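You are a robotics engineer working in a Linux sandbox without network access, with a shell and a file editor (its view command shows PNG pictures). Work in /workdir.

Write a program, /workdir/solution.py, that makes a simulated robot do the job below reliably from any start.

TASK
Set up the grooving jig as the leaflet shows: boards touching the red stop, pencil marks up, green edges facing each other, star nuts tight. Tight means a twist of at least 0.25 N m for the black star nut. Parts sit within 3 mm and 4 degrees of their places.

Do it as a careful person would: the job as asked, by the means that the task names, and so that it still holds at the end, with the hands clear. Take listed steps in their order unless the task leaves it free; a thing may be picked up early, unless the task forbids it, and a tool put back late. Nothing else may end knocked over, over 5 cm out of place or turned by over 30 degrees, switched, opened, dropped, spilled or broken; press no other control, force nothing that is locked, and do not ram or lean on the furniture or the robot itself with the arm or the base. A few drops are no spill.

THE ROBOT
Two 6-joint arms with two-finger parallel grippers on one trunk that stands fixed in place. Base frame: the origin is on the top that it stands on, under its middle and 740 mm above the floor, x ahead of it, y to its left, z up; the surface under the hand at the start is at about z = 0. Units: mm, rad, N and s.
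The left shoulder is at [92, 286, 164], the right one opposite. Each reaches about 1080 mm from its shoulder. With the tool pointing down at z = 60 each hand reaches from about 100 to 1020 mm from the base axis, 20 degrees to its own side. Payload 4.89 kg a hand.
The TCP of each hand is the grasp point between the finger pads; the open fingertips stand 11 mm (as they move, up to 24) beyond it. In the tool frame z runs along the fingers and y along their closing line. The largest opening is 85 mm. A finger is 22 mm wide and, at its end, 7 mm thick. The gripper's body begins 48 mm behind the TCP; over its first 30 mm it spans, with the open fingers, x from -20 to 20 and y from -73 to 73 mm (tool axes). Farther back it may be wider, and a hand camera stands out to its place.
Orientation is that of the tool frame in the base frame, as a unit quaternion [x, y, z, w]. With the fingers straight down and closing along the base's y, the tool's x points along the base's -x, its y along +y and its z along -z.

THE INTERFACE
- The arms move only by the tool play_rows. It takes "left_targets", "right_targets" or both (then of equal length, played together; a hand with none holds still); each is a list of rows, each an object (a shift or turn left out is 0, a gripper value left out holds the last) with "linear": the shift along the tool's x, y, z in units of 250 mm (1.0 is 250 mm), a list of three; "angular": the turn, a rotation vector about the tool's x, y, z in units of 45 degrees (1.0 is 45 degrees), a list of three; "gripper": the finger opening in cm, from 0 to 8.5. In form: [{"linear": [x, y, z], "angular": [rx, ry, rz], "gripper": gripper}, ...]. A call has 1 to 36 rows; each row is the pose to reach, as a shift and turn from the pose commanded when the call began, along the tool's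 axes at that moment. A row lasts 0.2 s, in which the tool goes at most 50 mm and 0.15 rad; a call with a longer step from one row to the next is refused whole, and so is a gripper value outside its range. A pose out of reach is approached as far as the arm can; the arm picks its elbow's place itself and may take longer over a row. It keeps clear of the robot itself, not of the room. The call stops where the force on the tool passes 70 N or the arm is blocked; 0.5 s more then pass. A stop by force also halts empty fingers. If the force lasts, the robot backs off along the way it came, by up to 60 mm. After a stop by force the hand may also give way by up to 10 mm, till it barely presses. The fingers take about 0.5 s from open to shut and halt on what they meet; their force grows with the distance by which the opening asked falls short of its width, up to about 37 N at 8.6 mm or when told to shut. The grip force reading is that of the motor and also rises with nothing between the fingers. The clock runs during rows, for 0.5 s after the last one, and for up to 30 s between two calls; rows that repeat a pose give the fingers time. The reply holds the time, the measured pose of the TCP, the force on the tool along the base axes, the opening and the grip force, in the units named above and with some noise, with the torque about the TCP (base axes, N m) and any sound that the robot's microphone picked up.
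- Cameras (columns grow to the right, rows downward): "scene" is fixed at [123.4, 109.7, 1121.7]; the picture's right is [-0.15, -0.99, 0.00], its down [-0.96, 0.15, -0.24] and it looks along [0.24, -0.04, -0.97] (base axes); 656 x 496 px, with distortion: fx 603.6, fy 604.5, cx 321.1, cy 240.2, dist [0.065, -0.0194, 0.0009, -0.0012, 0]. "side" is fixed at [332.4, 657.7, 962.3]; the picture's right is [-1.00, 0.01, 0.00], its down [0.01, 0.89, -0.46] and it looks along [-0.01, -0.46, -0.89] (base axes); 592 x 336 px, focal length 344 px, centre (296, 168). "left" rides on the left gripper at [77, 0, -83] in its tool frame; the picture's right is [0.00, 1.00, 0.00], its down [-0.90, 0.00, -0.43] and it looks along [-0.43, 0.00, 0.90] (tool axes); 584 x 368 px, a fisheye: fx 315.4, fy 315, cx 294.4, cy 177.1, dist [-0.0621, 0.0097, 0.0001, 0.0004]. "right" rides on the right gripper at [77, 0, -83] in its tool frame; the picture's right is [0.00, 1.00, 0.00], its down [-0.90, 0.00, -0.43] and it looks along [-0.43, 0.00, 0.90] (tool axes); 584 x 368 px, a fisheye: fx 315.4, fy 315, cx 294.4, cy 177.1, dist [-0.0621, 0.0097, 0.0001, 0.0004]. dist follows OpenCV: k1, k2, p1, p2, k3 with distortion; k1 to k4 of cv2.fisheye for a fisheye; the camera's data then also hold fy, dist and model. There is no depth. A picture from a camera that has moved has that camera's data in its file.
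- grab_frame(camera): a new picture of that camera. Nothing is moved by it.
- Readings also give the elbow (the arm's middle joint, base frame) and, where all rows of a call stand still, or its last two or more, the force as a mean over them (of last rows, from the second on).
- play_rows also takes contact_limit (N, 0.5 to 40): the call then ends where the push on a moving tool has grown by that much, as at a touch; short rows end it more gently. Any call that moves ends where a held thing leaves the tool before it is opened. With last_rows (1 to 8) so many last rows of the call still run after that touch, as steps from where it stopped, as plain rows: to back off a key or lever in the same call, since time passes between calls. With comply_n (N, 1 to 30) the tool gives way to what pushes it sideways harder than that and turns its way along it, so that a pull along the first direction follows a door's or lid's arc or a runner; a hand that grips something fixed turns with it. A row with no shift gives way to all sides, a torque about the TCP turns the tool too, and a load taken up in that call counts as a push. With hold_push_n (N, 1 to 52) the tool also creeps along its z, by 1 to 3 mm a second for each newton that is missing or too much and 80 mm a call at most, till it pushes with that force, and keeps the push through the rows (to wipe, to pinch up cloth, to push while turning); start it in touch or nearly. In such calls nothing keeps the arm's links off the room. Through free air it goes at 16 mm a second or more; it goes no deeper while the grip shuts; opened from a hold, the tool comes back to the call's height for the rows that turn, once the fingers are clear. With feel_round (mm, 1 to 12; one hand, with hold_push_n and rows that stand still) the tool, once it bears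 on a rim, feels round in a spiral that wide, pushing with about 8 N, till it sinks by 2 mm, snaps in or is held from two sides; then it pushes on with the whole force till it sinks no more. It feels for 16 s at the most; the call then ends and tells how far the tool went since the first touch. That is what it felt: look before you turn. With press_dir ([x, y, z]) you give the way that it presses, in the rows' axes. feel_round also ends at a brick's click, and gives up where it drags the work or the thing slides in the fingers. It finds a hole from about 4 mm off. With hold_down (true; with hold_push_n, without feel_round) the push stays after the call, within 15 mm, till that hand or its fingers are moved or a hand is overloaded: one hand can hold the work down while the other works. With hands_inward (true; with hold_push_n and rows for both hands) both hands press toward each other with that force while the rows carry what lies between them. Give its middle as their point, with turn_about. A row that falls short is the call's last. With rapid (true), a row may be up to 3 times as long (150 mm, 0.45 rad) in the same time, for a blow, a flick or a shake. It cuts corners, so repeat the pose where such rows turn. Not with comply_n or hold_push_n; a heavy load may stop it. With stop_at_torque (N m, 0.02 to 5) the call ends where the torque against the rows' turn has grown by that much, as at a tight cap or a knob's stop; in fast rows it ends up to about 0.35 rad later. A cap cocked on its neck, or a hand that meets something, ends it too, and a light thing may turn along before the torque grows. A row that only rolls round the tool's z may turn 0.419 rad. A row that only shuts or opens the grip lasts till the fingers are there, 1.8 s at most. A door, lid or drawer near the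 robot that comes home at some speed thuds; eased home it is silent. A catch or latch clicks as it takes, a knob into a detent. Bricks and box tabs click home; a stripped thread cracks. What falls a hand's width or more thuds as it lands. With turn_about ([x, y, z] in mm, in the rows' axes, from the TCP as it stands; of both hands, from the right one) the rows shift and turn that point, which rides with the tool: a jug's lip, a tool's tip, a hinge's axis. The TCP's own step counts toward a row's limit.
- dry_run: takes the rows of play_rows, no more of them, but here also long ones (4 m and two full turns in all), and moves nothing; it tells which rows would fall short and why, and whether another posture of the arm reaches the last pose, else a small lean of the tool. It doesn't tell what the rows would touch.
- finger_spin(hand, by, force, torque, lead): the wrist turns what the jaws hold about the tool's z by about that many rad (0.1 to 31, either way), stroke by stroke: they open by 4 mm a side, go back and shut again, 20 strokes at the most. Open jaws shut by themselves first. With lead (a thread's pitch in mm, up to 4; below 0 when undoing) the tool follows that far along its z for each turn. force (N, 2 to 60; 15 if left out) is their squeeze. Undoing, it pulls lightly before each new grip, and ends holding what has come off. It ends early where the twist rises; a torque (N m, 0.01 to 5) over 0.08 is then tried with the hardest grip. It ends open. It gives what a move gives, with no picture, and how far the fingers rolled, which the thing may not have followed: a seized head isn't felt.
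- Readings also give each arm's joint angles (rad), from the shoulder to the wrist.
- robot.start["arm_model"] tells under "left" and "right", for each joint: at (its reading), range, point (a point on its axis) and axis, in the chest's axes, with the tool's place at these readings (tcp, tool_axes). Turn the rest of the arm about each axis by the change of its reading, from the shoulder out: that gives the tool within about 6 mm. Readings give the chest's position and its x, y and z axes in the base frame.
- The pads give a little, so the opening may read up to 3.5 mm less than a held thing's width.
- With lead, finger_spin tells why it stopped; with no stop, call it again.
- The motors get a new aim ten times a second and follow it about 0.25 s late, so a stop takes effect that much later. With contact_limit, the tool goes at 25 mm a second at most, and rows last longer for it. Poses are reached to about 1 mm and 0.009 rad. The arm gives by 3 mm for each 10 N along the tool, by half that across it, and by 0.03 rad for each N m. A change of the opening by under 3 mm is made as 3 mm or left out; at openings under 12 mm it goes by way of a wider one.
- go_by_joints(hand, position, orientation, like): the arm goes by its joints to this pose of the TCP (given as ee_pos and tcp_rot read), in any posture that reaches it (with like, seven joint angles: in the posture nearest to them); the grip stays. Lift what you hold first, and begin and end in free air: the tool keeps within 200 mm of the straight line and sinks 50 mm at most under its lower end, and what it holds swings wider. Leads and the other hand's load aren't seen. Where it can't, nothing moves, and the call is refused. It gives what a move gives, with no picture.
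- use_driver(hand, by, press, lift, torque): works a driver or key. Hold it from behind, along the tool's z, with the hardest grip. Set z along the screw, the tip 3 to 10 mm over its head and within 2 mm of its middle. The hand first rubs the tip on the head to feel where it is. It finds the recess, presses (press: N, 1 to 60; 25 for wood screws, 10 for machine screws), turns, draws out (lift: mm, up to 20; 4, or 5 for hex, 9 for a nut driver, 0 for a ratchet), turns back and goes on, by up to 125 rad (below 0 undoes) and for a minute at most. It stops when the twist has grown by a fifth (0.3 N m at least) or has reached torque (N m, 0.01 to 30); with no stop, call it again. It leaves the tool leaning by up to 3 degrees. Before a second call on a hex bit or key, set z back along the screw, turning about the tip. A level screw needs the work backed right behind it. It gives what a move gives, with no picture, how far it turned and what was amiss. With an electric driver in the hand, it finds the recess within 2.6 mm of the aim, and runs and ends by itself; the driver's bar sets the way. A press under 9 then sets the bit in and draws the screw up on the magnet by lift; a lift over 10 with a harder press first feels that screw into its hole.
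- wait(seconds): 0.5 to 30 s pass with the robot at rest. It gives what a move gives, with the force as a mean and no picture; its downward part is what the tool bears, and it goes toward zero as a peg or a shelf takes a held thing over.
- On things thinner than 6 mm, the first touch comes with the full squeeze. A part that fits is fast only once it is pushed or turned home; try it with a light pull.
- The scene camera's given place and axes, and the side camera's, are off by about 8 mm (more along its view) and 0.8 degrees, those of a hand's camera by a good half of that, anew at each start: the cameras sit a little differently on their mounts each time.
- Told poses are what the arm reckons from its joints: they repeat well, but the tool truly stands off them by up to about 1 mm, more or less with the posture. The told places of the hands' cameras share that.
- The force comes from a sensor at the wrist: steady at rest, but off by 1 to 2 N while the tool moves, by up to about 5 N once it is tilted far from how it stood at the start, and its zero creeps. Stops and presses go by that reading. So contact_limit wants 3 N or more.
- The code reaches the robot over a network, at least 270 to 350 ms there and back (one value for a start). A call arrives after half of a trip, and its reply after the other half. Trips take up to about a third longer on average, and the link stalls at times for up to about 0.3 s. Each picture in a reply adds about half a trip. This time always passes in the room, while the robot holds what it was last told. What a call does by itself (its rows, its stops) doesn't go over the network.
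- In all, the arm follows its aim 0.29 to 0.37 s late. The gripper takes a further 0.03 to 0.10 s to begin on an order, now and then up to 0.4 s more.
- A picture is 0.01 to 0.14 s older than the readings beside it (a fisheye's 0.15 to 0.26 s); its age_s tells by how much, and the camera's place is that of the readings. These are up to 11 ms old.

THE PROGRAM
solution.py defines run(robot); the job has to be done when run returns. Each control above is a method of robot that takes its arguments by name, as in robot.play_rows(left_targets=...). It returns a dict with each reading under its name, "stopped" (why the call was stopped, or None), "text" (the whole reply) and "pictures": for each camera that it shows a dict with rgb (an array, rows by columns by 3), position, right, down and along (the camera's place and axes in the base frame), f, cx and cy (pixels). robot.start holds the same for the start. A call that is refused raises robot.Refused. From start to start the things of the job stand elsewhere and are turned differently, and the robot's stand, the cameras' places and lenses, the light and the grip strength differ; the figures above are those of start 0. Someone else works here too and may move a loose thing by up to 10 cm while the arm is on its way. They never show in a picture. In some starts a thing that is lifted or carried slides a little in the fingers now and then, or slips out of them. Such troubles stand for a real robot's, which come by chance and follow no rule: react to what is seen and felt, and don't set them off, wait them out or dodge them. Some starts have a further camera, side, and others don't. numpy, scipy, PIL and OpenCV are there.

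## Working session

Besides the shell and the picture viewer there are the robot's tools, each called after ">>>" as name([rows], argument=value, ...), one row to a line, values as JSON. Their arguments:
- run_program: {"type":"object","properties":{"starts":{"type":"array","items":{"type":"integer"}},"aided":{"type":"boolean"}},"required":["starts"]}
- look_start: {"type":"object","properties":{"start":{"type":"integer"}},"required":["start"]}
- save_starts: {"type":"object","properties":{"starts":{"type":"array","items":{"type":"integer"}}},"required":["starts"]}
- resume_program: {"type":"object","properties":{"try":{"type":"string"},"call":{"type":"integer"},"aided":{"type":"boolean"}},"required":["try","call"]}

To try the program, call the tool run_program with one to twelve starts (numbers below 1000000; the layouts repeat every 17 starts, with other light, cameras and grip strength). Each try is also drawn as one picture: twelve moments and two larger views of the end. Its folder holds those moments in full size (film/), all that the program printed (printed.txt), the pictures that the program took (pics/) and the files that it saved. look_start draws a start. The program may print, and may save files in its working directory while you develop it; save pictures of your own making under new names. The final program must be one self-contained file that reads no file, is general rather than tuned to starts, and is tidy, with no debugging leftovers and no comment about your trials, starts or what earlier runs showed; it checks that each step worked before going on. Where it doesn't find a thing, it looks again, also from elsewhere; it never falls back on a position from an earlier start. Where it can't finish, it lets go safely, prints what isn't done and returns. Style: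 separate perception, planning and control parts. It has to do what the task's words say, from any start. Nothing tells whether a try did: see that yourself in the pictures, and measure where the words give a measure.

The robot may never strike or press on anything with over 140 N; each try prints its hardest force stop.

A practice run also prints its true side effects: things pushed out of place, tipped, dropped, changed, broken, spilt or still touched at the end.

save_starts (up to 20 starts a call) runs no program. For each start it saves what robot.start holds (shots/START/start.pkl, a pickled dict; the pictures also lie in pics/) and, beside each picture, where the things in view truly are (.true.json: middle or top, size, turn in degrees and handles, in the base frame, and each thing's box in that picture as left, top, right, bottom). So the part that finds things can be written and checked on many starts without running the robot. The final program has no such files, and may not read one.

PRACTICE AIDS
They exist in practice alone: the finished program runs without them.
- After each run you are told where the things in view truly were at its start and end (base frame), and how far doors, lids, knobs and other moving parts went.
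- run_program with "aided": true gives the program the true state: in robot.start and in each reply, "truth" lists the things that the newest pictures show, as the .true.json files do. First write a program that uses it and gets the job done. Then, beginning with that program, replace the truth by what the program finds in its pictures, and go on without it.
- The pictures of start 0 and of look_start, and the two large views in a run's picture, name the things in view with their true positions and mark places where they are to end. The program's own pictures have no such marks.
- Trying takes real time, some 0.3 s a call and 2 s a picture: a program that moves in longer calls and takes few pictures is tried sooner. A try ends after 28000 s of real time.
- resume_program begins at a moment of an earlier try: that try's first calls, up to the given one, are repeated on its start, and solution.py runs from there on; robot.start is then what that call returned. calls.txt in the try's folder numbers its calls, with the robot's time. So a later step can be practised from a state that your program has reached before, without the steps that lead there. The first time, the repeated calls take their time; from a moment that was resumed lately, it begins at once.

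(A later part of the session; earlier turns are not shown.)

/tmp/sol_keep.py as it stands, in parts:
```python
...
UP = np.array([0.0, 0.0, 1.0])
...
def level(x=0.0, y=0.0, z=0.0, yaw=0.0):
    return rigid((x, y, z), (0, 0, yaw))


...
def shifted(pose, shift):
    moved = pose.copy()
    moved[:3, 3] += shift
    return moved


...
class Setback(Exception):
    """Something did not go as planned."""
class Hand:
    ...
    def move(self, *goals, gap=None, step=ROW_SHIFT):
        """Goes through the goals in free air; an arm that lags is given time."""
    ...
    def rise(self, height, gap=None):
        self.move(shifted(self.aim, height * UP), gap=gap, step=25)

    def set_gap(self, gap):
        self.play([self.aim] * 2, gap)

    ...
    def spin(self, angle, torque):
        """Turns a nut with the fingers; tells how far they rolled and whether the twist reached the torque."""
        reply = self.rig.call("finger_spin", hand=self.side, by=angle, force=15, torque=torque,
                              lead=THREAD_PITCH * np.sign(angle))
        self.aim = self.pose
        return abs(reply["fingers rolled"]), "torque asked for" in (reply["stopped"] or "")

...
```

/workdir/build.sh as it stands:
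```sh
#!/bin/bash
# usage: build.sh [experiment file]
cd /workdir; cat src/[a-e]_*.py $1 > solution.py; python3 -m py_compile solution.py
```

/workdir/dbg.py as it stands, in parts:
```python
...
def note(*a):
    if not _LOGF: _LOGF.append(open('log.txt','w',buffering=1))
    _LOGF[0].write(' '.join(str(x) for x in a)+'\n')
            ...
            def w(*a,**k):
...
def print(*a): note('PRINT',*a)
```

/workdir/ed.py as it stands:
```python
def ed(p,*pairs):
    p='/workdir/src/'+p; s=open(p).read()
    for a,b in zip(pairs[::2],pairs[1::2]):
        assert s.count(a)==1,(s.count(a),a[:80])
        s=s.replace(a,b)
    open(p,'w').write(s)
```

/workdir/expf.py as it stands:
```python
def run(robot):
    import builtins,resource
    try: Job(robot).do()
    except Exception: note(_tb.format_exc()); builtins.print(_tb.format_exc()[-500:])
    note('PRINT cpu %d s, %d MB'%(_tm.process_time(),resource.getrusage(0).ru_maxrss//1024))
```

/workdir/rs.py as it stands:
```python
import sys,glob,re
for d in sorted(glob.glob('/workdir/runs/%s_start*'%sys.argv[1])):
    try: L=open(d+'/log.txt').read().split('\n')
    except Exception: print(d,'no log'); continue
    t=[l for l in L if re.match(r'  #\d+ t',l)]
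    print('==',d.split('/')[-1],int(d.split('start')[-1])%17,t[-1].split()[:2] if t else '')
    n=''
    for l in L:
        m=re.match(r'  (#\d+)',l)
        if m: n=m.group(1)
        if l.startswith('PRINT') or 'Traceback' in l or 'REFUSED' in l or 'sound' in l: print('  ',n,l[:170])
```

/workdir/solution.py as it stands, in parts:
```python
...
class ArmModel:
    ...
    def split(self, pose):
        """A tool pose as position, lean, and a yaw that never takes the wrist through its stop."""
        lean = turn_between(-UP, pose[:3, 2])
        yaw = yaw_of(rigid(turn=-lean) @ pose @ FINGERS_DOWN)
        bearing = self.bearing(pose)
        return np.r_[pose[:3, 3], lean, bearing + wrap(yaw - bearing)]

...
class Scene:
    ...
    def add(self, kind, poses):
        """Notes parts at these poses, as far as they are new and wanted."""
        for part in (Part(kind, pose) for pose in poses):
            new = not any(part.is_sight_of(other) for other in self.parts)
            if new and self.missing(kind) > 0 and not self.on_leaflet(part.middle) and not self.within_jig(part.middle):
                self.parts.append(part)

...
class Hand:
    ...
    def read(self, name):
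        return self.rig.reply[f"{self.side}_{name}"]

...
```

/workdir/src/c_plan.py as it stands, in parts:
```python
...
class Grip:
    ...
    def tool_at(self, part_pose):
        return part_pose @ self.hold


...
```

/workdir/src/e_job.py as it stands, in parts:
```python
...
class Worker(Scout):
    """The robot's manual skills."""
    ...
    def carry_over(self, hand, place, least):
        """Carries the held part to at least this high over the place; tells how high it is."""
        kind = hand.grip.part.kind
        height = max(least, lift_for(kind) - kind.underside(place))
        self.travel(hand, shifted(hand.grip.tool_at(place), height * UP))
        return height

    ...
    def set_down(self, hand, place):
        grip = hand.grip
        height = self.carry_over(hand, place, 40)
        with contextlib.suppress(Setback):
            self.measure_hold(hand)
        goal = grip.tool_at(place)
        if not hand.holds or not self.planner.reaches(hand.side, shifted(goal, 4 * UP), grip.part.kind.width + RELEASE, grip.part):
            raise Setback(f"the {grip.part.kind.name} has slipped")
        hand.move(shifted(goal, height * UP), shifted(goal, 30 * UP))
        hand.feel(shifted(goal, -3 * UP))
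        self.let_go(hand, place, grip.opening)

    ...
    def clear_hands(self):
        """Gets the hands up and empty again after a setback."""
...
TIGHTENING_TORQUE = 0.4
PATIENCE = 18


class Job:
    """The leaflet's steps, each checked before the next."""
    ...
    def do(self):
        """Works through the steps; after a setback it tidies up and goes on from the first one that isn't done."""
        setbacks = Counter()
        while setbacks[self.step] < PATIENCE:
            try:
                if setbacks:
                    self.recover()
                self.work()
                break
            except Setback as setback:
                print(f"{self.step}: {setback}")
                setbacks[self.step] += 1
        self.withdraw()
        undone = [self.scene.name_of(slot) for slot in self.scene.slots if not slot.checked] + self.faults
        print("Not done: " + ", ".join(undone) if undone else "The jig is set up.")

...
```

```bash
cd /workdir && cat src/d_control.py; sed -n 1,40p src/a_head.py; cat inj.py
```

```text
# ======================================================================================
# Control
# ======================================================================================

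ROW_SHIFT, ROW_TURN, ROWS_PER_CALL = 45.0, 0.14, 36


class Setback(Exception):
    """Something did not go as planned."""


class Hand:
    """One arm with its gripper and camera. Moves are given as poses of the tool."""

    def __init__(self, rig, side):
        self.rig, self.side = rig, side
        self.lens = Lens(rig.robot.start["pictures"][side])
        self.arm = ArmModel(rig.robot.start["arm_model"][side], rig.robot.start["chest position"])
        self.aim, self.grip = self.pose, None

    def read(self, name):
        return self.rig.reply[f"{self.side}_{name}"]

    @property
    def pose(self):
        return rigid(self.read("ee_pos"), Rotation.from_quat(self.read("tcp_rot")).as_rotvec())

    @property
    def gap(self):
        return self.read("finger_gap")

    @property
    def holds(self):
        return self.grip is not None and abs(self.gap - self.grip.part.kind.width) < 5

    def track_aim(self, goal):
        """Rows count from the pose last commanded, which the arm meets but for a little friction."""
        miss = inverse(goal) @ self.pose
        share = 0.25 if length(miss[:3, 3]) < 0.9 and length(turn_of(miss)) < 0.008 else 1.0
        self.aim = goal @ rigid(share * miss[:3, 3], share * turn_of(miss))

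    def play(self, poses, gap=None, **options):
        """Runs through the poses, one a row; tells why it stopped, or None."""
        for first in range(0, len(poses), ROWS_PER_CALL):
            batch = poses[first:first + ROWS_PER_CALL]
            steps = inverse(poses[first - 1] if first else self.aim) @ np.array(batch)
            opening = {} if gap is None else {"gripper": float(np.clip(gap, 0, FULL_GAP)) / 10}
            rows = [{"linear": (step[:3, 3] / 250).tolist(), "angular": (turn_of(step) / (np.pi / 4)).tolist(), **opening}
                    for step in steps]
            stopped = self.rig.call("play_rows", **{f"{self.side}_targets": rows}, **options)["stopped"]
            self.track_aim(batch[-1])
            if stopped:
                return stopped
        return None

    def move(self, *goals, gap=None, step=ROW_SHIFT):
        """Goes through the goals in free air; an arm that lags is given time."""
        for way in (goals, goals[-1:]):
            stopped = self.play(self.arm.rows_through([self.aim, *way], step, ROW_TURN) + [way[-1]], gap)
            miss = inverse(way[-1]) @ self.pose
            if stopped:
                raise Setback(stopped)
            if length(miss[:3, 3]) < 6 and length(turn_of(miss)) < 0.06:
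                return
        raise Setback("the arm did not get there")

    def feel(self, goal, force=4.0, step=4.0):
        """Moves gently toward the goal; tells whether something stopped the tool."""
        return bool(self.play(self.arm.rows_through([self.aim, goal], step, ROW_TURN), contact_limit=force))

    def rise(self, height, gap=None):
        self.move(shifted(self.aim, height * UP), gap=gap, step=25)

    def set_gap(self, gap):
        self.play([self.aim] * 2, gap)

    def feel_for_hole(self, force):
        self.play([self.aim] * 3, hold_push_n=force, feel_round=3)
        self.aim = self.pose

    def wipe(self, shift, force):
        """Moves the tool along a surface while it presses on it."""
        self.play(self.arm.rows_through([self.aim, shifted(self.aim, shift)], 4, ROW_TURN), hold_push_n=force)
        self.aim = self.pose

    def spin(self, angle, torque):
        """Turns a nut with the fingers; tells how far they rolled and whether the twist reached the torque."""
        reply = self.rig.call("finger_spin", hand=self.side, by=angle, force=15, torque=torque,
                              lead=THREAD_PITCH * np.sign(angle))
        self.aim = self.pose
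        return abs(reply["fingers rolled"]), "torque asked for" in (reply["stopped"] or "")

    def look(self):
        data = self.rig.call("grab_frame", camera=self.side)["pictures"][self.side]
        return Picture(data, self.lens, self.pose, self.gap, self.rig.arm_balls())


class Rig:
    """The robot, its newest readings and its two hands."""

    def __init__(self, robot):
        self.robot, self.reply = robot, robot.start
        self.hands = {side: Hand(self, side) for side in PARKED}

    def call(self, name, **arguments):
        try:
            reply = getattr(self.robot, name)(**arguments)
        except self.robot.Refused as refusal:
            raise Setback(f"the robot refused: {refusal}") from refusal
        self.reply = {**self.reply, **reply}
        return reply

    def arm_balls(self, sides=PARKED):
        return np.concatenate([self.hands[side].arm.balls(self.hands[side].pose[None])[0] for side in sides])
"""Sets up the grooving jig: two boards, two fence strips, two guide rails, four washers, four star nuts.

Units are mm, rad, N and s. A pose is a 4 x 4 matrix in the robot's base frame.
The file has five parts: geometry, perception, planning, control and the job itself.
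"""
import contextlib
import itertools
from collections import Counter
from dataclasses import dataclass
from functools import cached_property

import cv2
import numpy as np
from scipy import ndimage
from scipy.spatial.transform import Rotation


# ======================================================================================
# Geometry
# ======================================================================================

UP = np.array([0.0, 0.0, 1.0])


def rigid(position=(0, 0, 0), turn=(0, 0, 0)):
    """The pose with this position and this rotation vector."""
    pose = np.eye(4)
    pose[:3, :3] = cv2.Rodrigues(np.asarray(turn, float))[0]
    pose[:3, 3] = position
    return pose


def level(x=0.0, y=0.0, z=0.0, yaw=0.0):
    return rigid((x, y, z), (0, 0, yaw))


def inverse(pose):
    back = np.eye(4)
    back[:3, :3] = pose[:3, :3].T
    back[:3, 3] = -pose[:3, :3].T @ pose[:3, 3]

_call2=Rig.call; _rng=[]; _dropped={}
def _inj(self,name,**k):
    if not _rng: _rng.append(np.random.default_rng(int(abs(self.robot.start['pictures']['left']['rgb'].astype(int).sum()))))
    side='left' if 'left_targets' in k else 'right'; h=self.hands[side]; rows=k.get(side+'_targets',[])
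    if name=='play_rows' and h.grip and h.holds and len(k)==1 and len(rows)>=6:
        kind=h.grip.part.kind
        if _dropped.get(kind.name,0)<INJ_MAX.get(kind.name,0) and _rng[0].random()<INJ_P:
            _dropped[kind.name]=_dropped.get(kind.name,0)+1
            n=int(_rng[0].integers(1,len(rows)-1)); rows=[dict(r) for r in rows[:n+3]]
            for r in rows[n:]: r['gripper']=(kind.width+8)/10
            _call2(self,name,**{side+'_targets':rows})
            r=_call2(self,name,**{side+'_targets':[{'gripper':(kind.width-10)/10}]*2})
            return {**r,'stopped':'INJECTED drop'}
    return _call2(self,name,**k)
Rig.call=_inj
INJ_P=0.3; INJ_MAX={'board':1,'fence strip':1,'guide rail':1,'washer':3,'star nut':2}
```

```bash
cd /workdir && python3 - <<'E'
from ed import ed
ed('e_job.py','''PATIENCE = 18
''','''PATIENCE = 18
TROUBLES = (Setback, ValueError, IndexError, cv2.error)    # a picture that makes no sense may upset a fit
''','''            except Setback as setback:
                print(f"{self.step}: {setback}")
''','''            except TROUBLES as trouble:
                print(f"{self.step}: {trouble}")
''','''        with contextlib.suppress(Setback):
            self.worker.clear_hands()
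        for hand in self.worker.hands.values():
            with contextlib.suppress(Setback):
''','''        with contextlib.suppress(*TROUBLES):
            self.worker.clear_hands()
        for hand in self.worker.hands.values():
            with contextlib.suppress(*TROUBLES):
''')
E
cat > inj2.py <<'E'

_n=Counter(); _r2=[]
def _rn(w):
    if not _r2: _r2.append(np.random.default_rng(int(abs(w.rig.robot.start['pictures']['left']['rgb'].astype(int).sum()))))
    return _r2[0]
_fl=find_leaflet
def find_leaflet(*a,**k):
    _n['leaf']+=1
    return None if _n['leaf']==1 else _fl(*a,**k)
_lay=Worker.lay
def _lay2(self,hand,place):
    _n['lay']+=1
    first=self.scene.slots[0].part
    if first is not None and not _n['ontop']:
        _n['ontop']=1; r=_rn(self)
        p=self.scene.jig@level(-12+r.uniform(-10,0),35+r.uniform(-14,4),32,r.uniform(-.03,.03))
        self.carry_over(hand,p,40); hand.move(shifted(hand.grip.tool_at(p),10*UP))
        hand.set_gap(62); hand.set_gap(62); hand.rise(25); hand.set_gap(42)
        raise Setback('INJECTED board on top')
    return _lay(self,hand,place)
Worker.lay=_lay2
_sd=Job.screw_down
def _sd2(hand):
    _n['sd']+=1
    if _n['sd']==1:
        hand.spin(12,TIGHTENING_TORQUE); note('PRINT INJECTED half'); return False
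    if _n['sd']==3:
        hand.spin(28,TIGHTENING_TORQUE); note('PRINT INJECTED loose'); return False
    return _sd(hand)
Job.screw_down=staticmethod(_sd2)
E
./build.sh "dbg.py inj2.py expf.py"; sed -n 1,200p dbg.py | grep -n "TROUBLE\|Setback\|except" 
```

```text
30:    except Exception as e: note('  #%d'%_G['n'],name,'REFUSED',e); raise
56:                except Setback as e: note('! Setback in',name,e); raise
83:    except Setback as e:
```

>>> run_program(starts=[141,142,143,144], aided=true)

```text
start 141: the program ran to its end; ended at 2229 s after 712 calls; force stops 0; side effects: none; picture: runs/028_start141/film.png
truly, at the start (base frame, mm): penciled maple board middle [280.0, 132.0, 8.0], turned -5.0 degrees; walnut fence strip middle [416.0, 362.0, 8.0], turned 0.0 degrees; green-edged guide rail middle [351.0, -429.0, 6.0], turned 92.0 degrees; penciled maple board middle [400.0, 216.0, 8.0], turned 0.0 degrees; walnut fence strip middle [335.0, -356.0, 8.0], turned 1.0 degrees; green-edged guide rail middle [340.0, -493.0, 6.0], turned 90.0 degrees; wide washer middle [495.0, -54.0, 18.0], turned -90.0 degrees; wide washer middle [495.0, -98.0, 18.0], turned -90.0 degrees; wide washer middle [495.0, -142.0, 18.0], turned -90.0 degrees; wide washer middle [495.0, -186.0, 18.0], turned -90.0 degrees; black star nut middle [510.0, 58.0, 22.0], turned 1.0 degrees; black star nut middle [542.0, -105.0, 13.0], turned 171.0 degrees; black star nut middle [519.0, -421.0, 13.0], turned 63.0 degrees; black star nut middle [202.0, -440.0, 13.0], turned 89.0 degrees; grooving jig leaflet middle [679.0, -120.0, 133.0], turned -90.0 degrees; hardware board middle [495.0, -120.0, 9.0], turned -90.0 degrees
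truly, at the end (base frame, mm): penciled maple board middle [304.0, -120.0, 26.0], turned -90.0 degrees; walnut fence strip middle [401.0, -119.0, 26.0], turned -90.0 degrees; green-edged guide rail middle [331.0, -57.0, 40.0], turned 90.0 degrees; penciled maple board middle [356.0, -120.0, 26.0], turned -90.0 degrees; walnut fence strip middle [259.0, -120.0, 26.0], turned 90.0 degrees; green-edged guide rail middle [330.0, -182.0, 40.0], turned -90.0 degrees; wide washer middle [402.0, -57.0, 47.0], turned -92.0 degrees; wide washer middle [401.0, -182.0, 47.0], turned -157.0 degrees; black star nut middle [259.0, -58.0, 60.0], turned -158.0 degrees; black star nut middle [401.0, -58.0, 60.0], turned 18.0 degrees; black star nut middle [259.0, -183.0, 60.0], turned -129.0 degrees; black star nut middle [401.0, -183.0, 60.0], turned -15.0 degrees; pointed walnut brace middle [283.0, 727.0, 15.0], turned 0.0 degrees; pointed walnut brace middle [283.0, 760.0, 15.0], turned 0.0 degrees; pointed walnut brace middle [387.0, 727.0, 15.0], turned 0.0 degrees; short lattice bar middle [335.0, 805.0, 15.0], turned 0.0 degrees

start 142: the program ran to its end; ended at 1939 s after 596 calls; force stops 0; side effects: none; picture: runs/028_start142/film.png
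truly, at the start (base frame, mm): penciled maple board middle [375.0, 135.0, 8.0], turned 0.0 degrees; walnut fence strip middle [403.0, 376.0, 8.0], turned 16.0 degrees; green-edged guide rail middle [308.0, -416.0, 6.0], turned 89.0 degrees; penciled maple board middle [370.0, 222.0, 8.0], turned 7.0 degrees; walnut fence strip middle [322.0, -349.0, 8.0], turned 1.0 degrees; green-edged guide rail middle [243.0, -557.0, 6.0], turned -155.0 degrees; wide washer middle [495.0, -54.0, 18.0], turned -90.0 degrees; wide washer middle [495.0, -98.0, 18.0], turned -90.0 degrees; wide washer middle [495.0, -142.0, 18.0], turned -90.0 degrees; wide washer middle [495.0, -186.0, 18.0], turned -90.0 degrees; black star nut middle [495.0, 58.0, 22.0], turned -90.0 degrees; black star nut middle [460.0, -1.0, 13.0], turned -24.0 degrees; black star nut middle [548.0, -166.0, 13.0], turned -174.0 degrees; black star nut middle [448.0, -76.0, 15.0], turned 7.0 degrees; grooving jig leaflet middle [679.0, -120.0, 133.0], turned -90.0 degrees; hardware board middle [495.0, -120.0, 9.0], turned -90.0 degrees
truly, at the end (base frame, mm): penciled maple board middle [304.0, -120.0, 26.0], turned -90.0 degrees; walnut fence strip middle [401.0, -120.0, 26.0], turned 90.0 degrees; green-edged guide rail middle [330.0, -57.0, 40.0], turned 90.0 degrees; penciled maple board middle [356.0, -120.0, 26.0], turned -90.0 degrees; walnut fence strip middle [259.0, -119.0, 26.0], turned 90.0 degrees; green-edged guide rail middle [331.0, -182.0, 40.0], turned -90.0 degrees; wide washer middle [258.0, -58.0, 47.0], turned 158.0 degrees; wide washer middle [401.0, -58.0, 47.0], turned -158.0 degrees; wide washer middle [401.0, -183.0, 47.0], turned -60.0 degrees; wide washer middle [259.0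, -182.0, 47.0], turned -100.0 degrees; black star nut middle [401.0, -183.0, 60.0], turned 117.0 degrees; black star nut middle [259.0, -58.0, 60.0], turned -151.0 degrees; black star nut middle [401.0, -58.0, 60.0], turned 28.0 degrees; black star nut middle [259.0, -183.0, 60.0], turned 117.0 degrees; short lattice bar middle [335.0, 805.0, 15.0], turned 0.0 degrees; short lattice bar middle [335.0, 835.0, 15.0], turned 0.0 degrees

start 143: the program ran to its end; ended at 2259 s after 715 calls; force stops 0; side effects: none; picture: runs/028_start143/film.png
truly, at the start (base frame, mm): penciled maple board middle [370.0, 143.0, 8.0], turned 0.0 degrees; walnut fence strip middle [316.0, 362.0, 8.0], turned 158.0 degrees; green-edged guide rail middle [328.0, -415.0, 6.0], turned 86.0 degrees; penciled maple board middle [373.0, 222.0, 8.0], turned 1.0 degrees; walnut fence strip middle [333.0, -350.0, 8.0], turned 3.0 degrees; green-edged guide rail middle [452.0, -551.0, 6.0], turned 67.0 degrees; wide washer middle [520.0, -67.0, 18.0], turned -88.0 degrees; wide washer middle [522.0, -111.0, 18.0], turned -88.0 degrees; wide washer middle [524.0, -155.0, 18.0], turned -88.0 degrees; wide washer middle [525.0, -199.0, 18.0], turned -88.0 degrees; black star nut middle [532.0, 55.0, 22.0], turned -55.0 degrees; black star nut middle [457.0, 65.0, 15.0], turned -68.0 degrees; black star nut middle [457.0, -276.0, 15.0], turned 58.0 degrees; black star nut middle [450.0, -135.0, 15.0], turned -175.0 degrees; grooving jig leaflet middle [679.0, -120.0, 133.0], turned -90.0 degrees; hardware board middle [523.0, -133.0, 9.0], turned -88.0 degrees
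truly, at the end (base frame, mm): penciled maple board middle [304.0, -120.0, 26.0], turned -90.0 degrees; walnut fence strip middle [402.0, -120.0, 26.0], turned 90.0 degrees; green-edged guide rail middle [331.0, -57.0, 40.0], turned 90.0 degrees; penciled maple board middle [356.0, -120.0, 26.0], turned -90.0 degrees; walnut fence strip middle [258.0, -121.0, 26.0], turned 90.0 degrees; green-edged guide rail middle [331.0, -183.0, 40.0], turned -90.0 degrees; wide washer middle [402.0, -183.0, 47.0], turned 142.0 degrees; wide washer middle [259.0, -58.0, 47.0], turned -159.0 degrees; wide washer middle [401.0, -58.0, 47.0], turned -175.0 degrees; wide washer middle [258.0, -182.0, 47.0], turned -78.0 degrees; black star nut middle [401.0, -58.0, 60.0], turned 163.0 degrees; black star nut middle [401.0, -183.0, 60.0], turned 86.0 degrees; black star nut middle [259.0, -183.0, 60.0], turned -178.0 degrees; black star nut middle [259.0, -58.0, 60.0], turned 119.0 degrees; lattice parts board middle [335.0, 805.0, 10.0], turned -90.0 degrees

start 144: the program ran to its end; ended at 2299 s after 747 calls; force stops 0; side effects: none; picture: runs/028_start144/film.png
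truly, at the start (base frame, mm): penciled maple board middle [272.0, 179.0, 8.0], turned 4.0 degrees; walnut fence strip middle [374.0, 404.0, 8.0], turned -26.0 degrees; green-edged guide rail middle [266.0, -370.0, 6.0], turned 88.0 degrees; penciled maple board middle [311.0, 261.0, 8.0], turned 1.0 degrees; walnut fence strip middle [134.0, -286.0, 8.0], turned 170.0 degrees; green-edged guide rail middle [281.0, -439.0, 6.0], turned 85.0 degrees; wide washer middle [434.0, -17.0, 18.0], turned -90.0 degrees; wide washer middle [434.0, -61.0, 18.0], turned -90.0 degrees; wide washer middle [435.0, -105.0, 18.0], turned -90.0 degrees; wide washer middle [435.0, -149.0, 18.0], turned -90.0 degrees; black star nut middle [404.0, 94.0, 21.0], turned 30.0 degrees; black star nut middle [369.0, -280.0, 15.0], turned -15.0 degrees; black star nut middle [474.0, -223.0, 15.0], turned 126.0 degrees; black star nut middle [427.0, -361.0, 13.0], turned -41.0 degrees; grooving jig leaflet middle [627.0, -136.0, 133.0], turned -89.0 degrees; hardware board middle [434.0, -83.0, 9.0], turned -90.0 degrees
truly, at the end (base frame, mm): penciled maple board middle [254.0, -70.0, 26.0], turned -90.0 degrees; walnut fence strip middle [208.0, -70.0, 26.0], turned -90.0 degrees; green-edged guide rail middle [280.0, -8.0, 40.0], turned 90.0 degrees; penciled maple board middle [306.0, -70.0, 26.0], turned -90.0 degrees; walnut fence strip middle [351.0, -69.0, 26.0], turned 90.0 degrees; green-edged guide rail middle [280.0, -133.0, 40.0], turned -90.0 degrees; wide washer middle [208.0, -8.0, 47.0], turned 171.0 degrees; wide washer middle [351.0, -8.0, 47.0], turned -158.0 degrees; wide washer middle [351.0, -133.0, 47.0], turned -109.0 degrees; wide washer middle [209.0,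 -133.0, 47.0], turned -67.0 degrees; black star nut middle [209.0, -8.0, 60.0], turned 178.0 degrees; black star nut middle [351.0, -8.0, 60.0], turned -128.0 degrees; black star nut middle [351.0, -133.0, 60.0], turned -34.0 degrees; black star nut middle [209.0, -133.0, 60.0], turned 147.0 degrees; pointed walnut brace middle [337.0, 777.0, 15.0], turned 0.0 degrees; pointed walnut brace middle [233.0, 777.0, 15.0], turned 0.0 degrees
```

```bash
cd /workdir && python3 rs.py 028; grep -c leant runs/028*/log.txt; grep -h "finger_spin\|spin" runs/028_start142/log.txt | cut -c1-220 | head -40
```

```text
== 028_start141 5 ['#712', 't2229.2']
   #13 PRINT finding the jig and the parts: the jig and its leaflet are not to be seen
   #64 PRINT board 1: stopped in row 5 (left hand): the held thing left the tool; the commanded pose is now the measured one
   #131 PRINT board 2: INJECTED board on top
   #452 PRINT INJECTED half
   #466 PRINT star nut 1: the nut did not run down the thread
   #550 PRINT INJECTED loose
   #555 PRINT star nut 2: the nut is not tight
   #628 PRINT star nut 4: stopped in row 14 (right hand): the held thing left the tool; the commanded pose is now the measured one
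   #712 PRINT The jig is set up.
   #712 PRINT cpu 222 s, 321 MB
== 028_start142 6 ['#596', 't1939.3']
   #13 PRINT finding the jig and the parts: the jig and its leaflet are not to be seen
   #96 PRINT board 2: INJECTED board on top
   #422 PRINT INJECTED half
   #436 PRINT star nut 1: the nut did not run down the thread
   #503 PRINT INJECTED loose
   #508 PRINT star nut 2: the nut is not tight
   #596 PRINT The jig is set up.
   #596 PRINT cpu 156 s, 328 MB
== 028_start143 7 ['#715', 't2258.4']
   #13 PRINT finding the jig and the parts: the jig and its leaflet are not to be seen
   #92 PRINT board 2: INJECTED board on top
   #305 PRINT washer 1: the washer has slipped
   #462 PRINT INJECTED half
   #476 PRINT star nut 1: the nut did not run down the thread
   #555 PRINT INJECTED loose
   #560 PRINT star nut 2: the nut is not tight
   #664 PRINT star nut 4: the star nut is not where it was
   #715 PRINT The jig is set up.
   #715 PRINT cpu 204 s, 325 MB
== 028_start144 8 ['#747', 't2298.8']
   #13 PRINT finding the jig and the parts: the jig and its leaflet are not to be seen
   #95 PRINT board 2: INJECTED board on top
   #307 PRINT guide rail 2: stopped in row 6 (right hand): the held thing left the tool; the commanded pose is now the measured one
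   #510 PRINT INJECTED half
   #524 PRINT star nut 1: the nut did not run down the thread
   #564 PRINT star nut 1: stopped in row 6 (left hand): the held thing left the tool; the commanded pose is now the measured one
   #640 PRINT INJECTED loose
   #645 PRINT star nut 2: the nut is not tight
   #747 PRINT The jig is set up.
   #747 PRINT cpu 223 s, 327 MB
runs/028_start141/log.txt:0
runs/028_start142/log.txt:0
runs/028_start143/log.txt:0
runs/028_start144/log.txt:0
  #422 t935.7 finger_spin l 0r {'by': 12, 'force': 15, 'torque': 0.4, 'lead': np.float64(1.25)} <257.90 -57.10 86.20 y153.40 t179.42> F [-0.8  0.7  0.1] T [-0.1  -0.1  -0.01] gap 58.1 0.0 
  #436 t1021.3 finger_spin l 0r {'by': -31, 'force': 15, 'torque': 0.8, 'lead': np.float64(-1.25)} <258.30 -57.50 87.00 y-80.76 t179.42> F [-1.   0.4 -1.1] T [-0.08 -0.11  0.01] gap 39.3 29.6 STOP it has come off its thr
  #478 t1181.0 finger_spin r 0r {'by': 31, 'force': 15, 'torque': 0.4, 'lead': np.float64(1.25)} <258.60 -57.50 86.00 y70.78 t179.43> F [ 1.  -1.2  0.2] T [0.2  0.14 0.01] gap 58.1 0.0 
  #479 t1243.5 finger_spin r 0r {'by': 31, 'force': 15, 'torque': 0.4, 'lead': np.float64(1.25)} <258.60 -57.50 82.70 y70.88 t179.74> F [ 1.1 -0.3 -0.4] T [ 0.06  0.15 -0.01] gap 58.1 0.1 
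  #480 t1266.8 finger_spin r 0r {'by': 31, 'force': 15, 'torque': 0.4, 'lead': np.float64(1.25)} <258.60 -57.40 82.30 y-90.00 t179.89> F [ 0.9 -0.9 -0.8] T [0.14 0.12 0.01] gap 58.1 0.1 STOP the twist at the wrist rose t
  #503 t1373.5 finger_spin r 0r {'by': 28, 'force': 15, 'torque': 0.4, 'lead': np.float64(1.25)} <401.00 -57.70 85.80 y60.93 t179.74> F [ 1.1 -1.  -0.3] T [ 0.15  0.16 -0.01] gap 58.1 0.1 
  #536 t1503.6 finger_spin l 0r {'by': 31, 'force': 15, 'torque': 0.4, 'lead': np.float64(1.25)} <400.60 -58.10 77.10 y107.66 t179.53> F [-0.8  0.7  0.3] T [-0.11 -0.09  0.02] gap 57.8 0.1 STOP the twist at the wrist ros
  #537 t1516.3 finger_spin l 0r {'by': 31, 'force': 15, 'torque': 0.4, 'lead': np.float64(1.25)} <400.50 -58.00 77.30 y104.29 t179.74> F [-1.2  1.2  0.1] T [-0.16 -0.15  0.  ] gap 56.8 0.1 STOP the twist at the wrist ros
  #561 t1636.1 finger_spin r 0r {'by': 31, 'force': 15, 'torque': 0.4, 'lead': np.float64(1.25)} <258.70 -182.30 90.40 y50.31 t179.19> F [ 1.3 -0.2  0.1] T [ 0.03  0.18 -0.01] gap 58.1 0.0 
  #562 t1709.8 finger_spin r 0r {'by': 31, 'force': 15, 'torque': 0.4, 'lead': np.float64(1.25)} <258.60 -182.40 87.80 y166.79 t179.51> F [ 1.2 -0.4  1. ] T [0.08 0.18 0.  ] gap 58.1 0.0 STOP the twist at the wrist rose 
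  #563 t1722.4 finger_spin r 0r {'by': 31, 'force': 15, 'torque': 0.4, 'lead': np.float64(1.25)} <258.60 -182.40 87.90 y162.98 t179.51> F [ 1.2 -0.4  0.1] T [ 0.07  0.15 -0.01] gap 56.8 0.0 STOP the twist at the wrist ro
  #586 t1830.6 finger_spin r 0r {'by': 31, 'force': 15, 'torque': 0.4, 'lead': np.float64(1.25)} <400.80 -182.70 85.60 y40.24 t179.59> F [1.3 0.4 0.1] T [-0.04  0.19  0.  ] gap 58.1 0.2 
  #587 t1897.3 finger_spin r 0r {'by': 31, 'force': 15, 'torque': 0.4, 'lead': np.float64(1.25)} <400.50 -182.70 82.70 y40.13 t179.43> F [ 1.  -0.4 -0.3] T [ 0.07  0.15 -0.01] gap 58.1 0.0 
  #588 t1921.0 finger_spin r 0r {'by': 31, 'force': 15, 'torque': 0.4, 'lead': np.float64(1.25)} <400.70 -182.50 82.50 y-122.61 t179.66> F [ 2.2 -0.1 -0.5] T [ 0.02  0.33 -0.02] gap 58.1 0.1 STOP the twist at the wrist r
```

```bash
cd /workdir && grep -h -A1 "finger_spin" runs/028_start142/log.txt | cut -c1-30,100-420 | head -30; sed -n 22,45p dbg.py
```

```text
  #422 t935.7 finger_spin l 0r7.90 -57.10 86.20 y153.40 t179.42> F [-0.8  0.7  0.1] T [-0.1  -0.1  -0.01] gap 58.1 0.0 
      TEXT fingers rolled: 12.
--
  #436 t1021.3 finger_spin l 0<258.30 -57.50 87.00 y-80.76 t179.42> F [-1.   0.4 -1.1] T [-0.08 -0.11  0.01] gap 39.3 29.6 STOP it has come off its thread and is still held
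      TEXT fingers rolled: -12
--
  #478 t1181.0 finger_spin r 058.60 -57.50 86.00 y70.78 t179.43> F [ 1.  -1.2  0.2] T [0.2  0.14 0.01] gap 58.1 0.0 
      TEXT fingers rolled: 17.
  #479 t1243.5 finger_spin r 058.60 -57.50 82.70 y70.88 t179.74> F [ 1.1 -0.3 -0.4] T [ 0.06  0.15 -0.01] gap 58.1 0.1 
      TEXT fingers rolled: 15.
  #480 t1266.8 finger_spin r 058.60 -57.40 82.30 y-90.00 t179.89> F [ 0.9 -0.9 -0.8] T [0.14 0.12 0.01] gap 58.1 0.1 STOP the twist at the wrist rose to the torque asked for
      TEXT fingers rolled: 0.4
--
  #503 t1373.5 finger_spin r 001.00 -57.70 85.80 y60.93 t179.74> F [ 1.1 -1.  -0.3] T [ 0.15  0.16 -0.01] gap 58.1 0.1 
      TEXT fingers rolled: 17.
--
  #536 t1503.6 finger_spin l 000.60 -58.10 77.10 y107.66 t179.53> F [-0.8  0.7  0.3] T [-0.11 -0.09  0.02] gap 57.8 0.1 STOP the twist at the wrist rose to the torque asked for
      TEXT fingers rolled: 16.
  #537 t1516.3 finger_spin l 000.50 -58.00 77.30 y104.29 t179.74> F [-1.2  1.2  0.1] T [-0.16 -0.15  0.  ] gap 56.8 0.1 STOP the twist at the wrist rose to the torque asked for
      TEXT fingers rolled: 0.0
--
  #561 t1636.1 finger_spin r 058.70 -182.30 90.40 y50.31 t179.19> F [ 1.3 -0.2  0.1] T [ 0.03  0.18 -0.01] gap 58.1 0.0 
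      TEXT fingers rolled: 19.
  #562 t1709.8 finger_spin r 058.60 -182.40 87.80 y166.79 t179.51> F [ 1.2 -0.4  1. ] T [0.08 0.18 0.  ] gap 58.1 0.0 STOP the twist at the wrist rose to the torque asked for
      TEXT fingers rolled: 14.
  #563 t1722.4 finger_spin r 058.60 -182.40 87.90 y162.98 t179.51> F [ 1.2 -0.4  0.1] T [ 0.07  0.15 -0.01] gap 56.8 0.0 STOP the twist at the wrist rose to the torque asked for
      TEXT fingers rolled: 0.0
--
  #586 t1830.6 finger_spin r 000.80 -182.70 85.60 y40.24 t179.59> F [1.3 0.4 0.1] T [-0.04  0.19  0.  ] gap 58.1 0.2 
      TEXT fingers rolled: 17.
    if isinstance(v,Picture): return 'pic%s'%getattr(v,'n','')
    if isinstance(v,(str,int,bool,np.bool_,type(None))): return str(v)[:160]
    if isinstance(v,np.ndarray) and v.size<8: return str(v)
    return type(v).__name__
_call=Rig.call
def _c(self,name,**k):
    _G['n']=_G.get('n',0)+1
    try: r=_call(self,name,**k)
    except Exception as e: note('  #%d'%_G['n'],name,'REFUSED',e); raise
    if 'truth' in r and r['truth']:
        keep('truth',_G['n'],[{q:t[q] for q in t if q in('name','centre','yaw','tilt')} for t in r['truth']])
    if name!='grab_frame':
        side=k.get('hand') or ('left' if 'left_targets' in k else 'right'); h=self.hands[side]; rows=k.get(side+'_targets',[])
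        o={a:b for a,b in k.items() if not a.endswith('targets') and a!='hand'}
        note('  #%d t%.1f'%(_G['n'],self.reply['time_s']),name if name!='play_rows' else '',side[0],'%dr'%len(rows),o or '',_fmt(h.pose),'F',np.array(h.read('force')),'T',np.array(h.read('ft_torque')),'gap',h.gap,h.read('grip_force'),('STOP '+r['stopped'][:150]) if r.get('stopped') else '')
        extra=[l for l in r.get('text','').split('\n') if l.strip() and not l.startswith(('left_','right_','time_s','chest','stopped'))]
        extra=[l for l in extra if 'joints allow' not in l]
        if extra: note('      TEXT',' | '.join(extra)[:500])
    return r
Rig.call=_c
_look=Hand.look
def _l(self):
    p=_look(self); p.n=len(_PICS); p.side=self.side; _PICS.append(0); keep('pic',dict(raw=cv2.imencode('.png',p.raw.astype(np.uint8))[1],told=p.told,tool=p.tool,gap=p.gap,balls=p.arm_balls,side=p.side),dict(focal=p.lens.focal,centre=p.lens.centre,terms=p.lens.terms,correction=p.lens.correction,tint=p.lens.table_tint)); note('  #%d look %s pic%d'%(_G['n'],self.side,p.n),_fmt(p.tool)); return p
Hand.look=_l
```

```bash
cd /workdir; ./build.sh && cp -r src src_ctx9 && wc solution.py && awk '{ if (length($0)>130) print FILENAME": "FNR": "length($0) }' solution.py; python3 -m pyflakes solution.py 2>&1 | head; python3 - <<'E'
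import ast,re,collections
src=open('solution.py').read(); t=ast.parse(src)
names=collections.Counter(re.findall(r'[A-Za-z_]\w*',src))
defs=set()
for n in ast.walk(t):
    if isinstance(n,(ast.FunctionDef,ast.ClassDef)): defs.add(n.name)
    if isinstance(n,ast.Name) and isinstance(n.ctx,ast.Store): defs.add(n.id)
    if isinstance(n,ast.Attribute) and isinstance(n.ctx,ast.Store): defs.add(n.attr)
    if isinstance(n,ast.arg): defs.add(n.arg)
print('used once:',[d for d in defs if names[d]<2])
# unused locals/args
for f in ast.walk(t):
    if isinstance(f,ast.FunctionDef):
        st={n.id for n in ast.walk(f) if isinstance(n,ast.Name) and isinstance(n.ctx,ast.Store)}|{a.arg for a in f.args.args}
        ld={n.id for n in ast.walk(f) if isinstance(n,ast.Name) and isinstance(n.ctx,ast.Load)}
        u=st-ld-{'_','self'}
        if u: print(f.name,u)
print(max(map(len,src.split('\n'))), sum(len(l)>120 for l in src.split('\n')))
E
grep -n "open(\|import os\|pickle\|truth\|print(" solution.py
```

```text
  2377  14104 119165 solution.py
solution.py: 667: 136
solution.py: 703: 137
solution.py: 1463: 134
solution.py: 1512: 135
solution.py: 1869: 135
solution.py: 2017: 131
python3.13: No module named pyflakes
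used once: ['on_level']
edge_strength {'outer', 'inner'}
137 59
2165:                print(f"{self.step}: {trouble}")
2169:        print("Not done: " + ", ".join(undone) if undone else "The jig is set up.")
```

```bash
cd /workdir && grep -n "on_level" -B1 -A6 src/*.py | head -30; grep -n "def edge_strength" -A16 src/b_percep.py; for f in src/[a-e]_*.py; do awk -v f=$(basename $f) '{ if (length($0)>120) print f":"FNR":"$0 }' $f; done
```

```text
src/b_percep.py-66-
src/b_percep.py:67:    def on_level(self, pixels, height):
src/b_percep.py-68-        rays = self.rays(pixels)
src/b_percep.py-69-        return self.eye + rays * ((height - self.eye[2]) / np.minimum(rays[..., 2], -1e-3))[..., None]
src/b_percep.py-70-
src/b_percep.py-71-    def covered_by(self, frame, blocks, margin):
src/b_percep.py-72-        """1 at the pixels that these boxes, given in `frame`, cover."""
src/b_percep.py-73-        camera = inverse(frame) @ self.pose
237:def edge_strength(slope, inner, outer, material):
238-    if material == "grey":
239-        return np.maximum(slope[..., 0] - slope[..., 2], 0)
240-    return length(slope + 1.5 * (slope - slope.mean(-1, keepdims=True))) / np.sqrt(3)
241-
242-
243-def solve_robustly(sightings, place, start, spreads, scale):
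244-    """Gauss-Newton on the edges' misses; `place` turns the unknowns into a pose, `spreads` hold them near `start`."""
245-    weights = np.concatenate([sighting.weights for sighting in sightings])
246-
247-    def misses(values):
248-        pose = place(values)
249-        return np.concatenate([sighting.misses(pose) for sighting in sightings])
250-
251-    values, centre = (np.array(v, float) for v in start)
252-    nudges = np.diag(spreads) * 1e-3
253-    here = misses(values)
a_head.py:169:        blocks = [((-radius, -0.35 * radius, bottom), (radius, 0.35 * radius, top)) for radius, top, bottom in self.discs]
b_percep.py:215:    own_points, pixels, along, normals, shaded = (values[seen] for values in (own_points, pixels, along, normals, shaded))
b_percep.py:408:    found = Mosaic(pictures, JIG_TOP, cell=4).find(slab_patches("plywood", *JIG_HALF) + [stop], JIG_HALF, 2 * np.pi, 0.75, 1)
b_percep.py:457:        values, _ = solve_robustly(sum(groups, []), place, (values, np.zeros(6)), np.array(spreads), max(reach / 4, 0.5))
b_percep.py:459:    counts = np.array([np.sum([((abs(one.misses(pose)) < 1.2).sum(), one.sought) for one in group], 0) for group in groups])
b_percep.py:467:    """Above zero if the part lies the way round that `pose` says, below if the other way; zero if that can't be seen."""
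b_percep.py:475:            weight = sample(picture.clear, pixels) * unit(picture.eye - points)[:, 2] ** 4 / length(picture.eye - points) ** 2
b_percep.py:479:                beside = np.maximum(*(sample(picture.rgb, picture.project(points + side * pose[:3, 1])).mean(-1) for side in (-10, 10)))
b_percep.py:515:        fits += [fit_freely(best @ rigid(turn=(roll, 0, 0)) @ rigid(-kind.middle), (12, 6, 3, 2.5)) for roll in (-0.7, -0.35, 0.35, 0.7)]
b_percep.py:527:            fits = [fit for fit in (fit_lying(kind, views, way) for way in ways) if mark_contrast(kind, views, fit[0]) > 0.2]
b_percep.py:530:        found += [(right_way_round(kind, views, pose), share) for pose, share in sorted(fits, key=lambda fit: -fit[1])[:1]]
b_percep.py:563:        sightings.append(seek_edges(picture, pose, stud_edges(carry(inverse(pose), picture.eye), foot), reach, over_studs))
b_q_round.py:41:        local = points @ (self.axes.T @ poses[:, :3, :3]).swapaxes(1, 2) + ((poses[:, :3, 3] - self.eye) @ self.axes)[:, None]
b_q_round.py:74:        """Points, their steps along the edge, and their weights for each eye; inner edges count less than the outline."""
b_q_round.py:100:            outline = outline + (weights * ~other.hides(eyes, points) * window.on_edges(poses, points, along, blur)).sum(1)
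b_q_round.py:125:CLIMB_STAGES = [(100, 2.0, 2.0, 0.16), (40, 1.2, 1.2, 0.1), (12, 0.7, 0.7, 0.06), (4, 0.4, 0.35, 0.03), (1, 0.2, 0.15, 0.012)]
b_q_round.py:143:            tries = jitter(chance, np.repeat(poses, count, 0), shift, turn, kind.middle).reshape(len(poses), count, 4, 4)
b_q_round.py:185:    band = np.clip(np.minimum(radius - inner, outer - radius) / mosaic.cell + 0.5, 0, 1) * mosaic.cell / (np.pi * (inner + outer))
b_q_round.py:201:    for cell in mosaic.peaks(scores, 0.2, lambda cell: length(mosaic.points - mosaic.points[cell]) < 0.8 * kind.width, count):
b_q_round.py:229:    pose, score = fit_round(kind, pictures, carry(guess, kind.middle)) if kind.discs else fit_lying(kind, pictures, guess)
c_plan.py:162:    return ([Slot(BOARD, level(STOP_FACE - BOARD.length / 2, sign * BOARD.width / 2, BOARD.thickness)) for sign in (1, -1)]
c_plan.py:174:    OFF_LIMITS = {"left": ((-600, -800, 0), (90, 0, 1100)), "right": ((-600, 0, 0), (90, 800, 1100))}    # beyond the mast
c_plan.py:180:    STUD_BLOCKS = [(stud - (STUD_RADIUS, STUD_RADIUS, 0), stud + (STUD_RADIUS, STUD_RADIUS, STUD_HEIGHT)) for stud in STUDS]
c_plan.py:237:            return -115 < shift[0] < 2 and -4 < shift[1] * np.sign(slot.pose[1, 3]) < 15 and abs(shift[2]) < 3 and turn < 0.06
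c_plan.py:278:        return any(Boxes([(tray.pose, tray.kind.ridges)]).gap_to_balls(ball)[0] < 0 for tray in self.loose(HARDWARE_BOARD))
c_plan.py:292:    SHYNESS = np.r_[8, 8, 12, 16, 29, 29, np.full(16, 16)]    # how far the robot keeps its hand off the balls of its own arm
c_plan.py:340:        """Poses scattered about the arc round the arm's foot, none lower than its lower end; the nearest to it first."""
c_plan.py:411:    seats = ((0, 6.5), (4, 5), (-4, 5), (7, 3), (-7, 3)) if part.kind is NUT else ((0, 4), (5, 3), (-5, 3), (8.5, 3), (-8.5, 3))
c_plan.py:421:    """Upright fingertips ride up over a washer that lies flat; their corners take it, once they have felt their way down."""
c_plan.py:439:    return rim_holds(part) if part.kind is NUT else fitting_holds(part) if part.kind is WASHER else list(flat_holds(part.kind, False))
c_plan.py:443:    """Ways in which the held part can lie at the origin, as lists: upright first, then a nut on its side and on its rim."""
c_plan.py:449:        poses = [shifted(pose, (fall - kind.underside(pose)) * UP) for pose in poses if slant_of(grip.tool_at(pose)) < MOST_SLANT]
c_plan.py:473:        """An arm, and up to `count` poses about `height` over the point from which its camera sees it from different sides."""
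c_plan.py:475:        for extra, back, pitch in ((0, 0, 0), (30, 60, 0), (30, -80, -0.45), (120, 0, -0.2), (120, 110, 0.15), (120, -150, -0.6)):
c_plan.py:476:            poses = np.array([tool_pose(point + (height + extra) * UP - back * heading(yaw), yaw, pitch) for yaw in yaws])
c_plan.py:488:            if space.arm.solve(column)[2].min() > 0.08 and all(space.clearance(part).min() > 1.2 for part in (column[:1], column[1:])):
c_plan.py:495:        """How high the part is to be lifted from this pose: less than usual where its end would meet the robot's shoulder."""
c_plan.py:503:        return any(length((tool - failed)[:3, 3]) < 6 and abs(tool[:3, 1] @ failed[:3, 1]) > 0.98 for failed in self.failed_grips)
c_plan.py:533:            handiest = sorted(places, key=lambda place: abs(self.arms[grip.side].split(grip.tool_at(place))[6] - start / 2))
c_plan.py:544:        """(slot, start, travel, fingers' gap) of the pushes that the boards need, sideways first, in the jig's frame."""
c_plan.py:548:            edge = (sign * carry(lies, [(x * STRIP.length / 2, sign * BOARD.width / 2, 0) for x in (-1, 1)])[:, 1]).max()
c_plan.py:550:                sideways.append((slot, level(0, sign * (edge + 16), 4, -sign * np.pi / 2), edge + 5.5 - BOARD.width, 66))
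c_plan.py:559:        """An arm, and its pose with the fingertips at the spot and closing along its y, as upright as can be; or None."""
c_plan.py:632:        """For a part that the fingers can't get round: an arm, its pose on top of the part, and a shift to a freer spot."""
d_control.py:50:            rows = [{"linear": (step[:3, 3] / 250).tolist(), "angular": (turn_of(step) / (np.pi / 4)).tolist(), **opening}
e_job.py:9:    CALIBRATION_VIEWS = [((30, 0, 230), 0, -CAMERA_LEAN), ((-30, 0, 140), 0, 0), ((0, -30, 165), 1, 0), ((0, 20, 95), 1, 0),
e_job.py:78:        poses = [tool_pose(jig[:3, 3] * (1, 1, 0) + offset, turn * np.pi / 2, pitch) for offset, turn, pitch in self.CALIBRATION_VIEWS]
e_job.py:94:                self.scene.add(kind, [pose for pose in poses if all(length((pose - gone)[:3, 3]) > 6 for gone in self.vacant)])
e_job.py:97:        """Notes the loose parts anew; one that doesn't show now is taken to be where it was, till a close look tells."""
e_job.py:118:            self.note_parts(kind, self.look_at(spot, 150, 2), self.HEIGHTS[kind], {"centre": spot[:2], "half": (200, 200)})
e_job.py:147:        poses = [tool_pose(middle + 20 * heading(way) + 205 * UP, way, -CAMERA_LEAN - 0.12) for way in (yaw, yaw + np.pi)]
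e_job.py:226:        if not hand.holds or not self.planner.reaches(hand.side, shifted(goal, 4 * UP), grip.part.kind.width + RELEASE, grip.part):
e_job.py:233:        """Holds the part `height` over a place in the jig's frame; returns the tool's pose with the part in that place."""
e_job.py:284:        """Brings the fingertips over a spot in the jig's frame; returns the hand, and its pose with them at the spot."""
e_job.py:293:        """Sets the fingertips down at `start`, in the jig's frame, and pushes along its x; tells whether the force was met."""
e_job.py:381:        fitters = {BOARD: self.lay_board, STRIP: self.fit_strip, RAIL: self.fit_rail, WASHER: self.fit_washer, NUT: self.fit_nut}
e_job.py:429:        """Makes a part easier to take: lays it down afresh, or a neighbour that hems it in, or draws it into the open."""
e_job.py:466:        """Checks a strip or a rail; where it seems to hang on a stud, presses it down and feels whether it lies flat."""
e_job.py:549:        hand, pose = self.worker.fingers_to(level(*slot.pose[:2, 3], top - 13 - tip_reach(NUT.width) + tip_reach(58)), 58, False)
```

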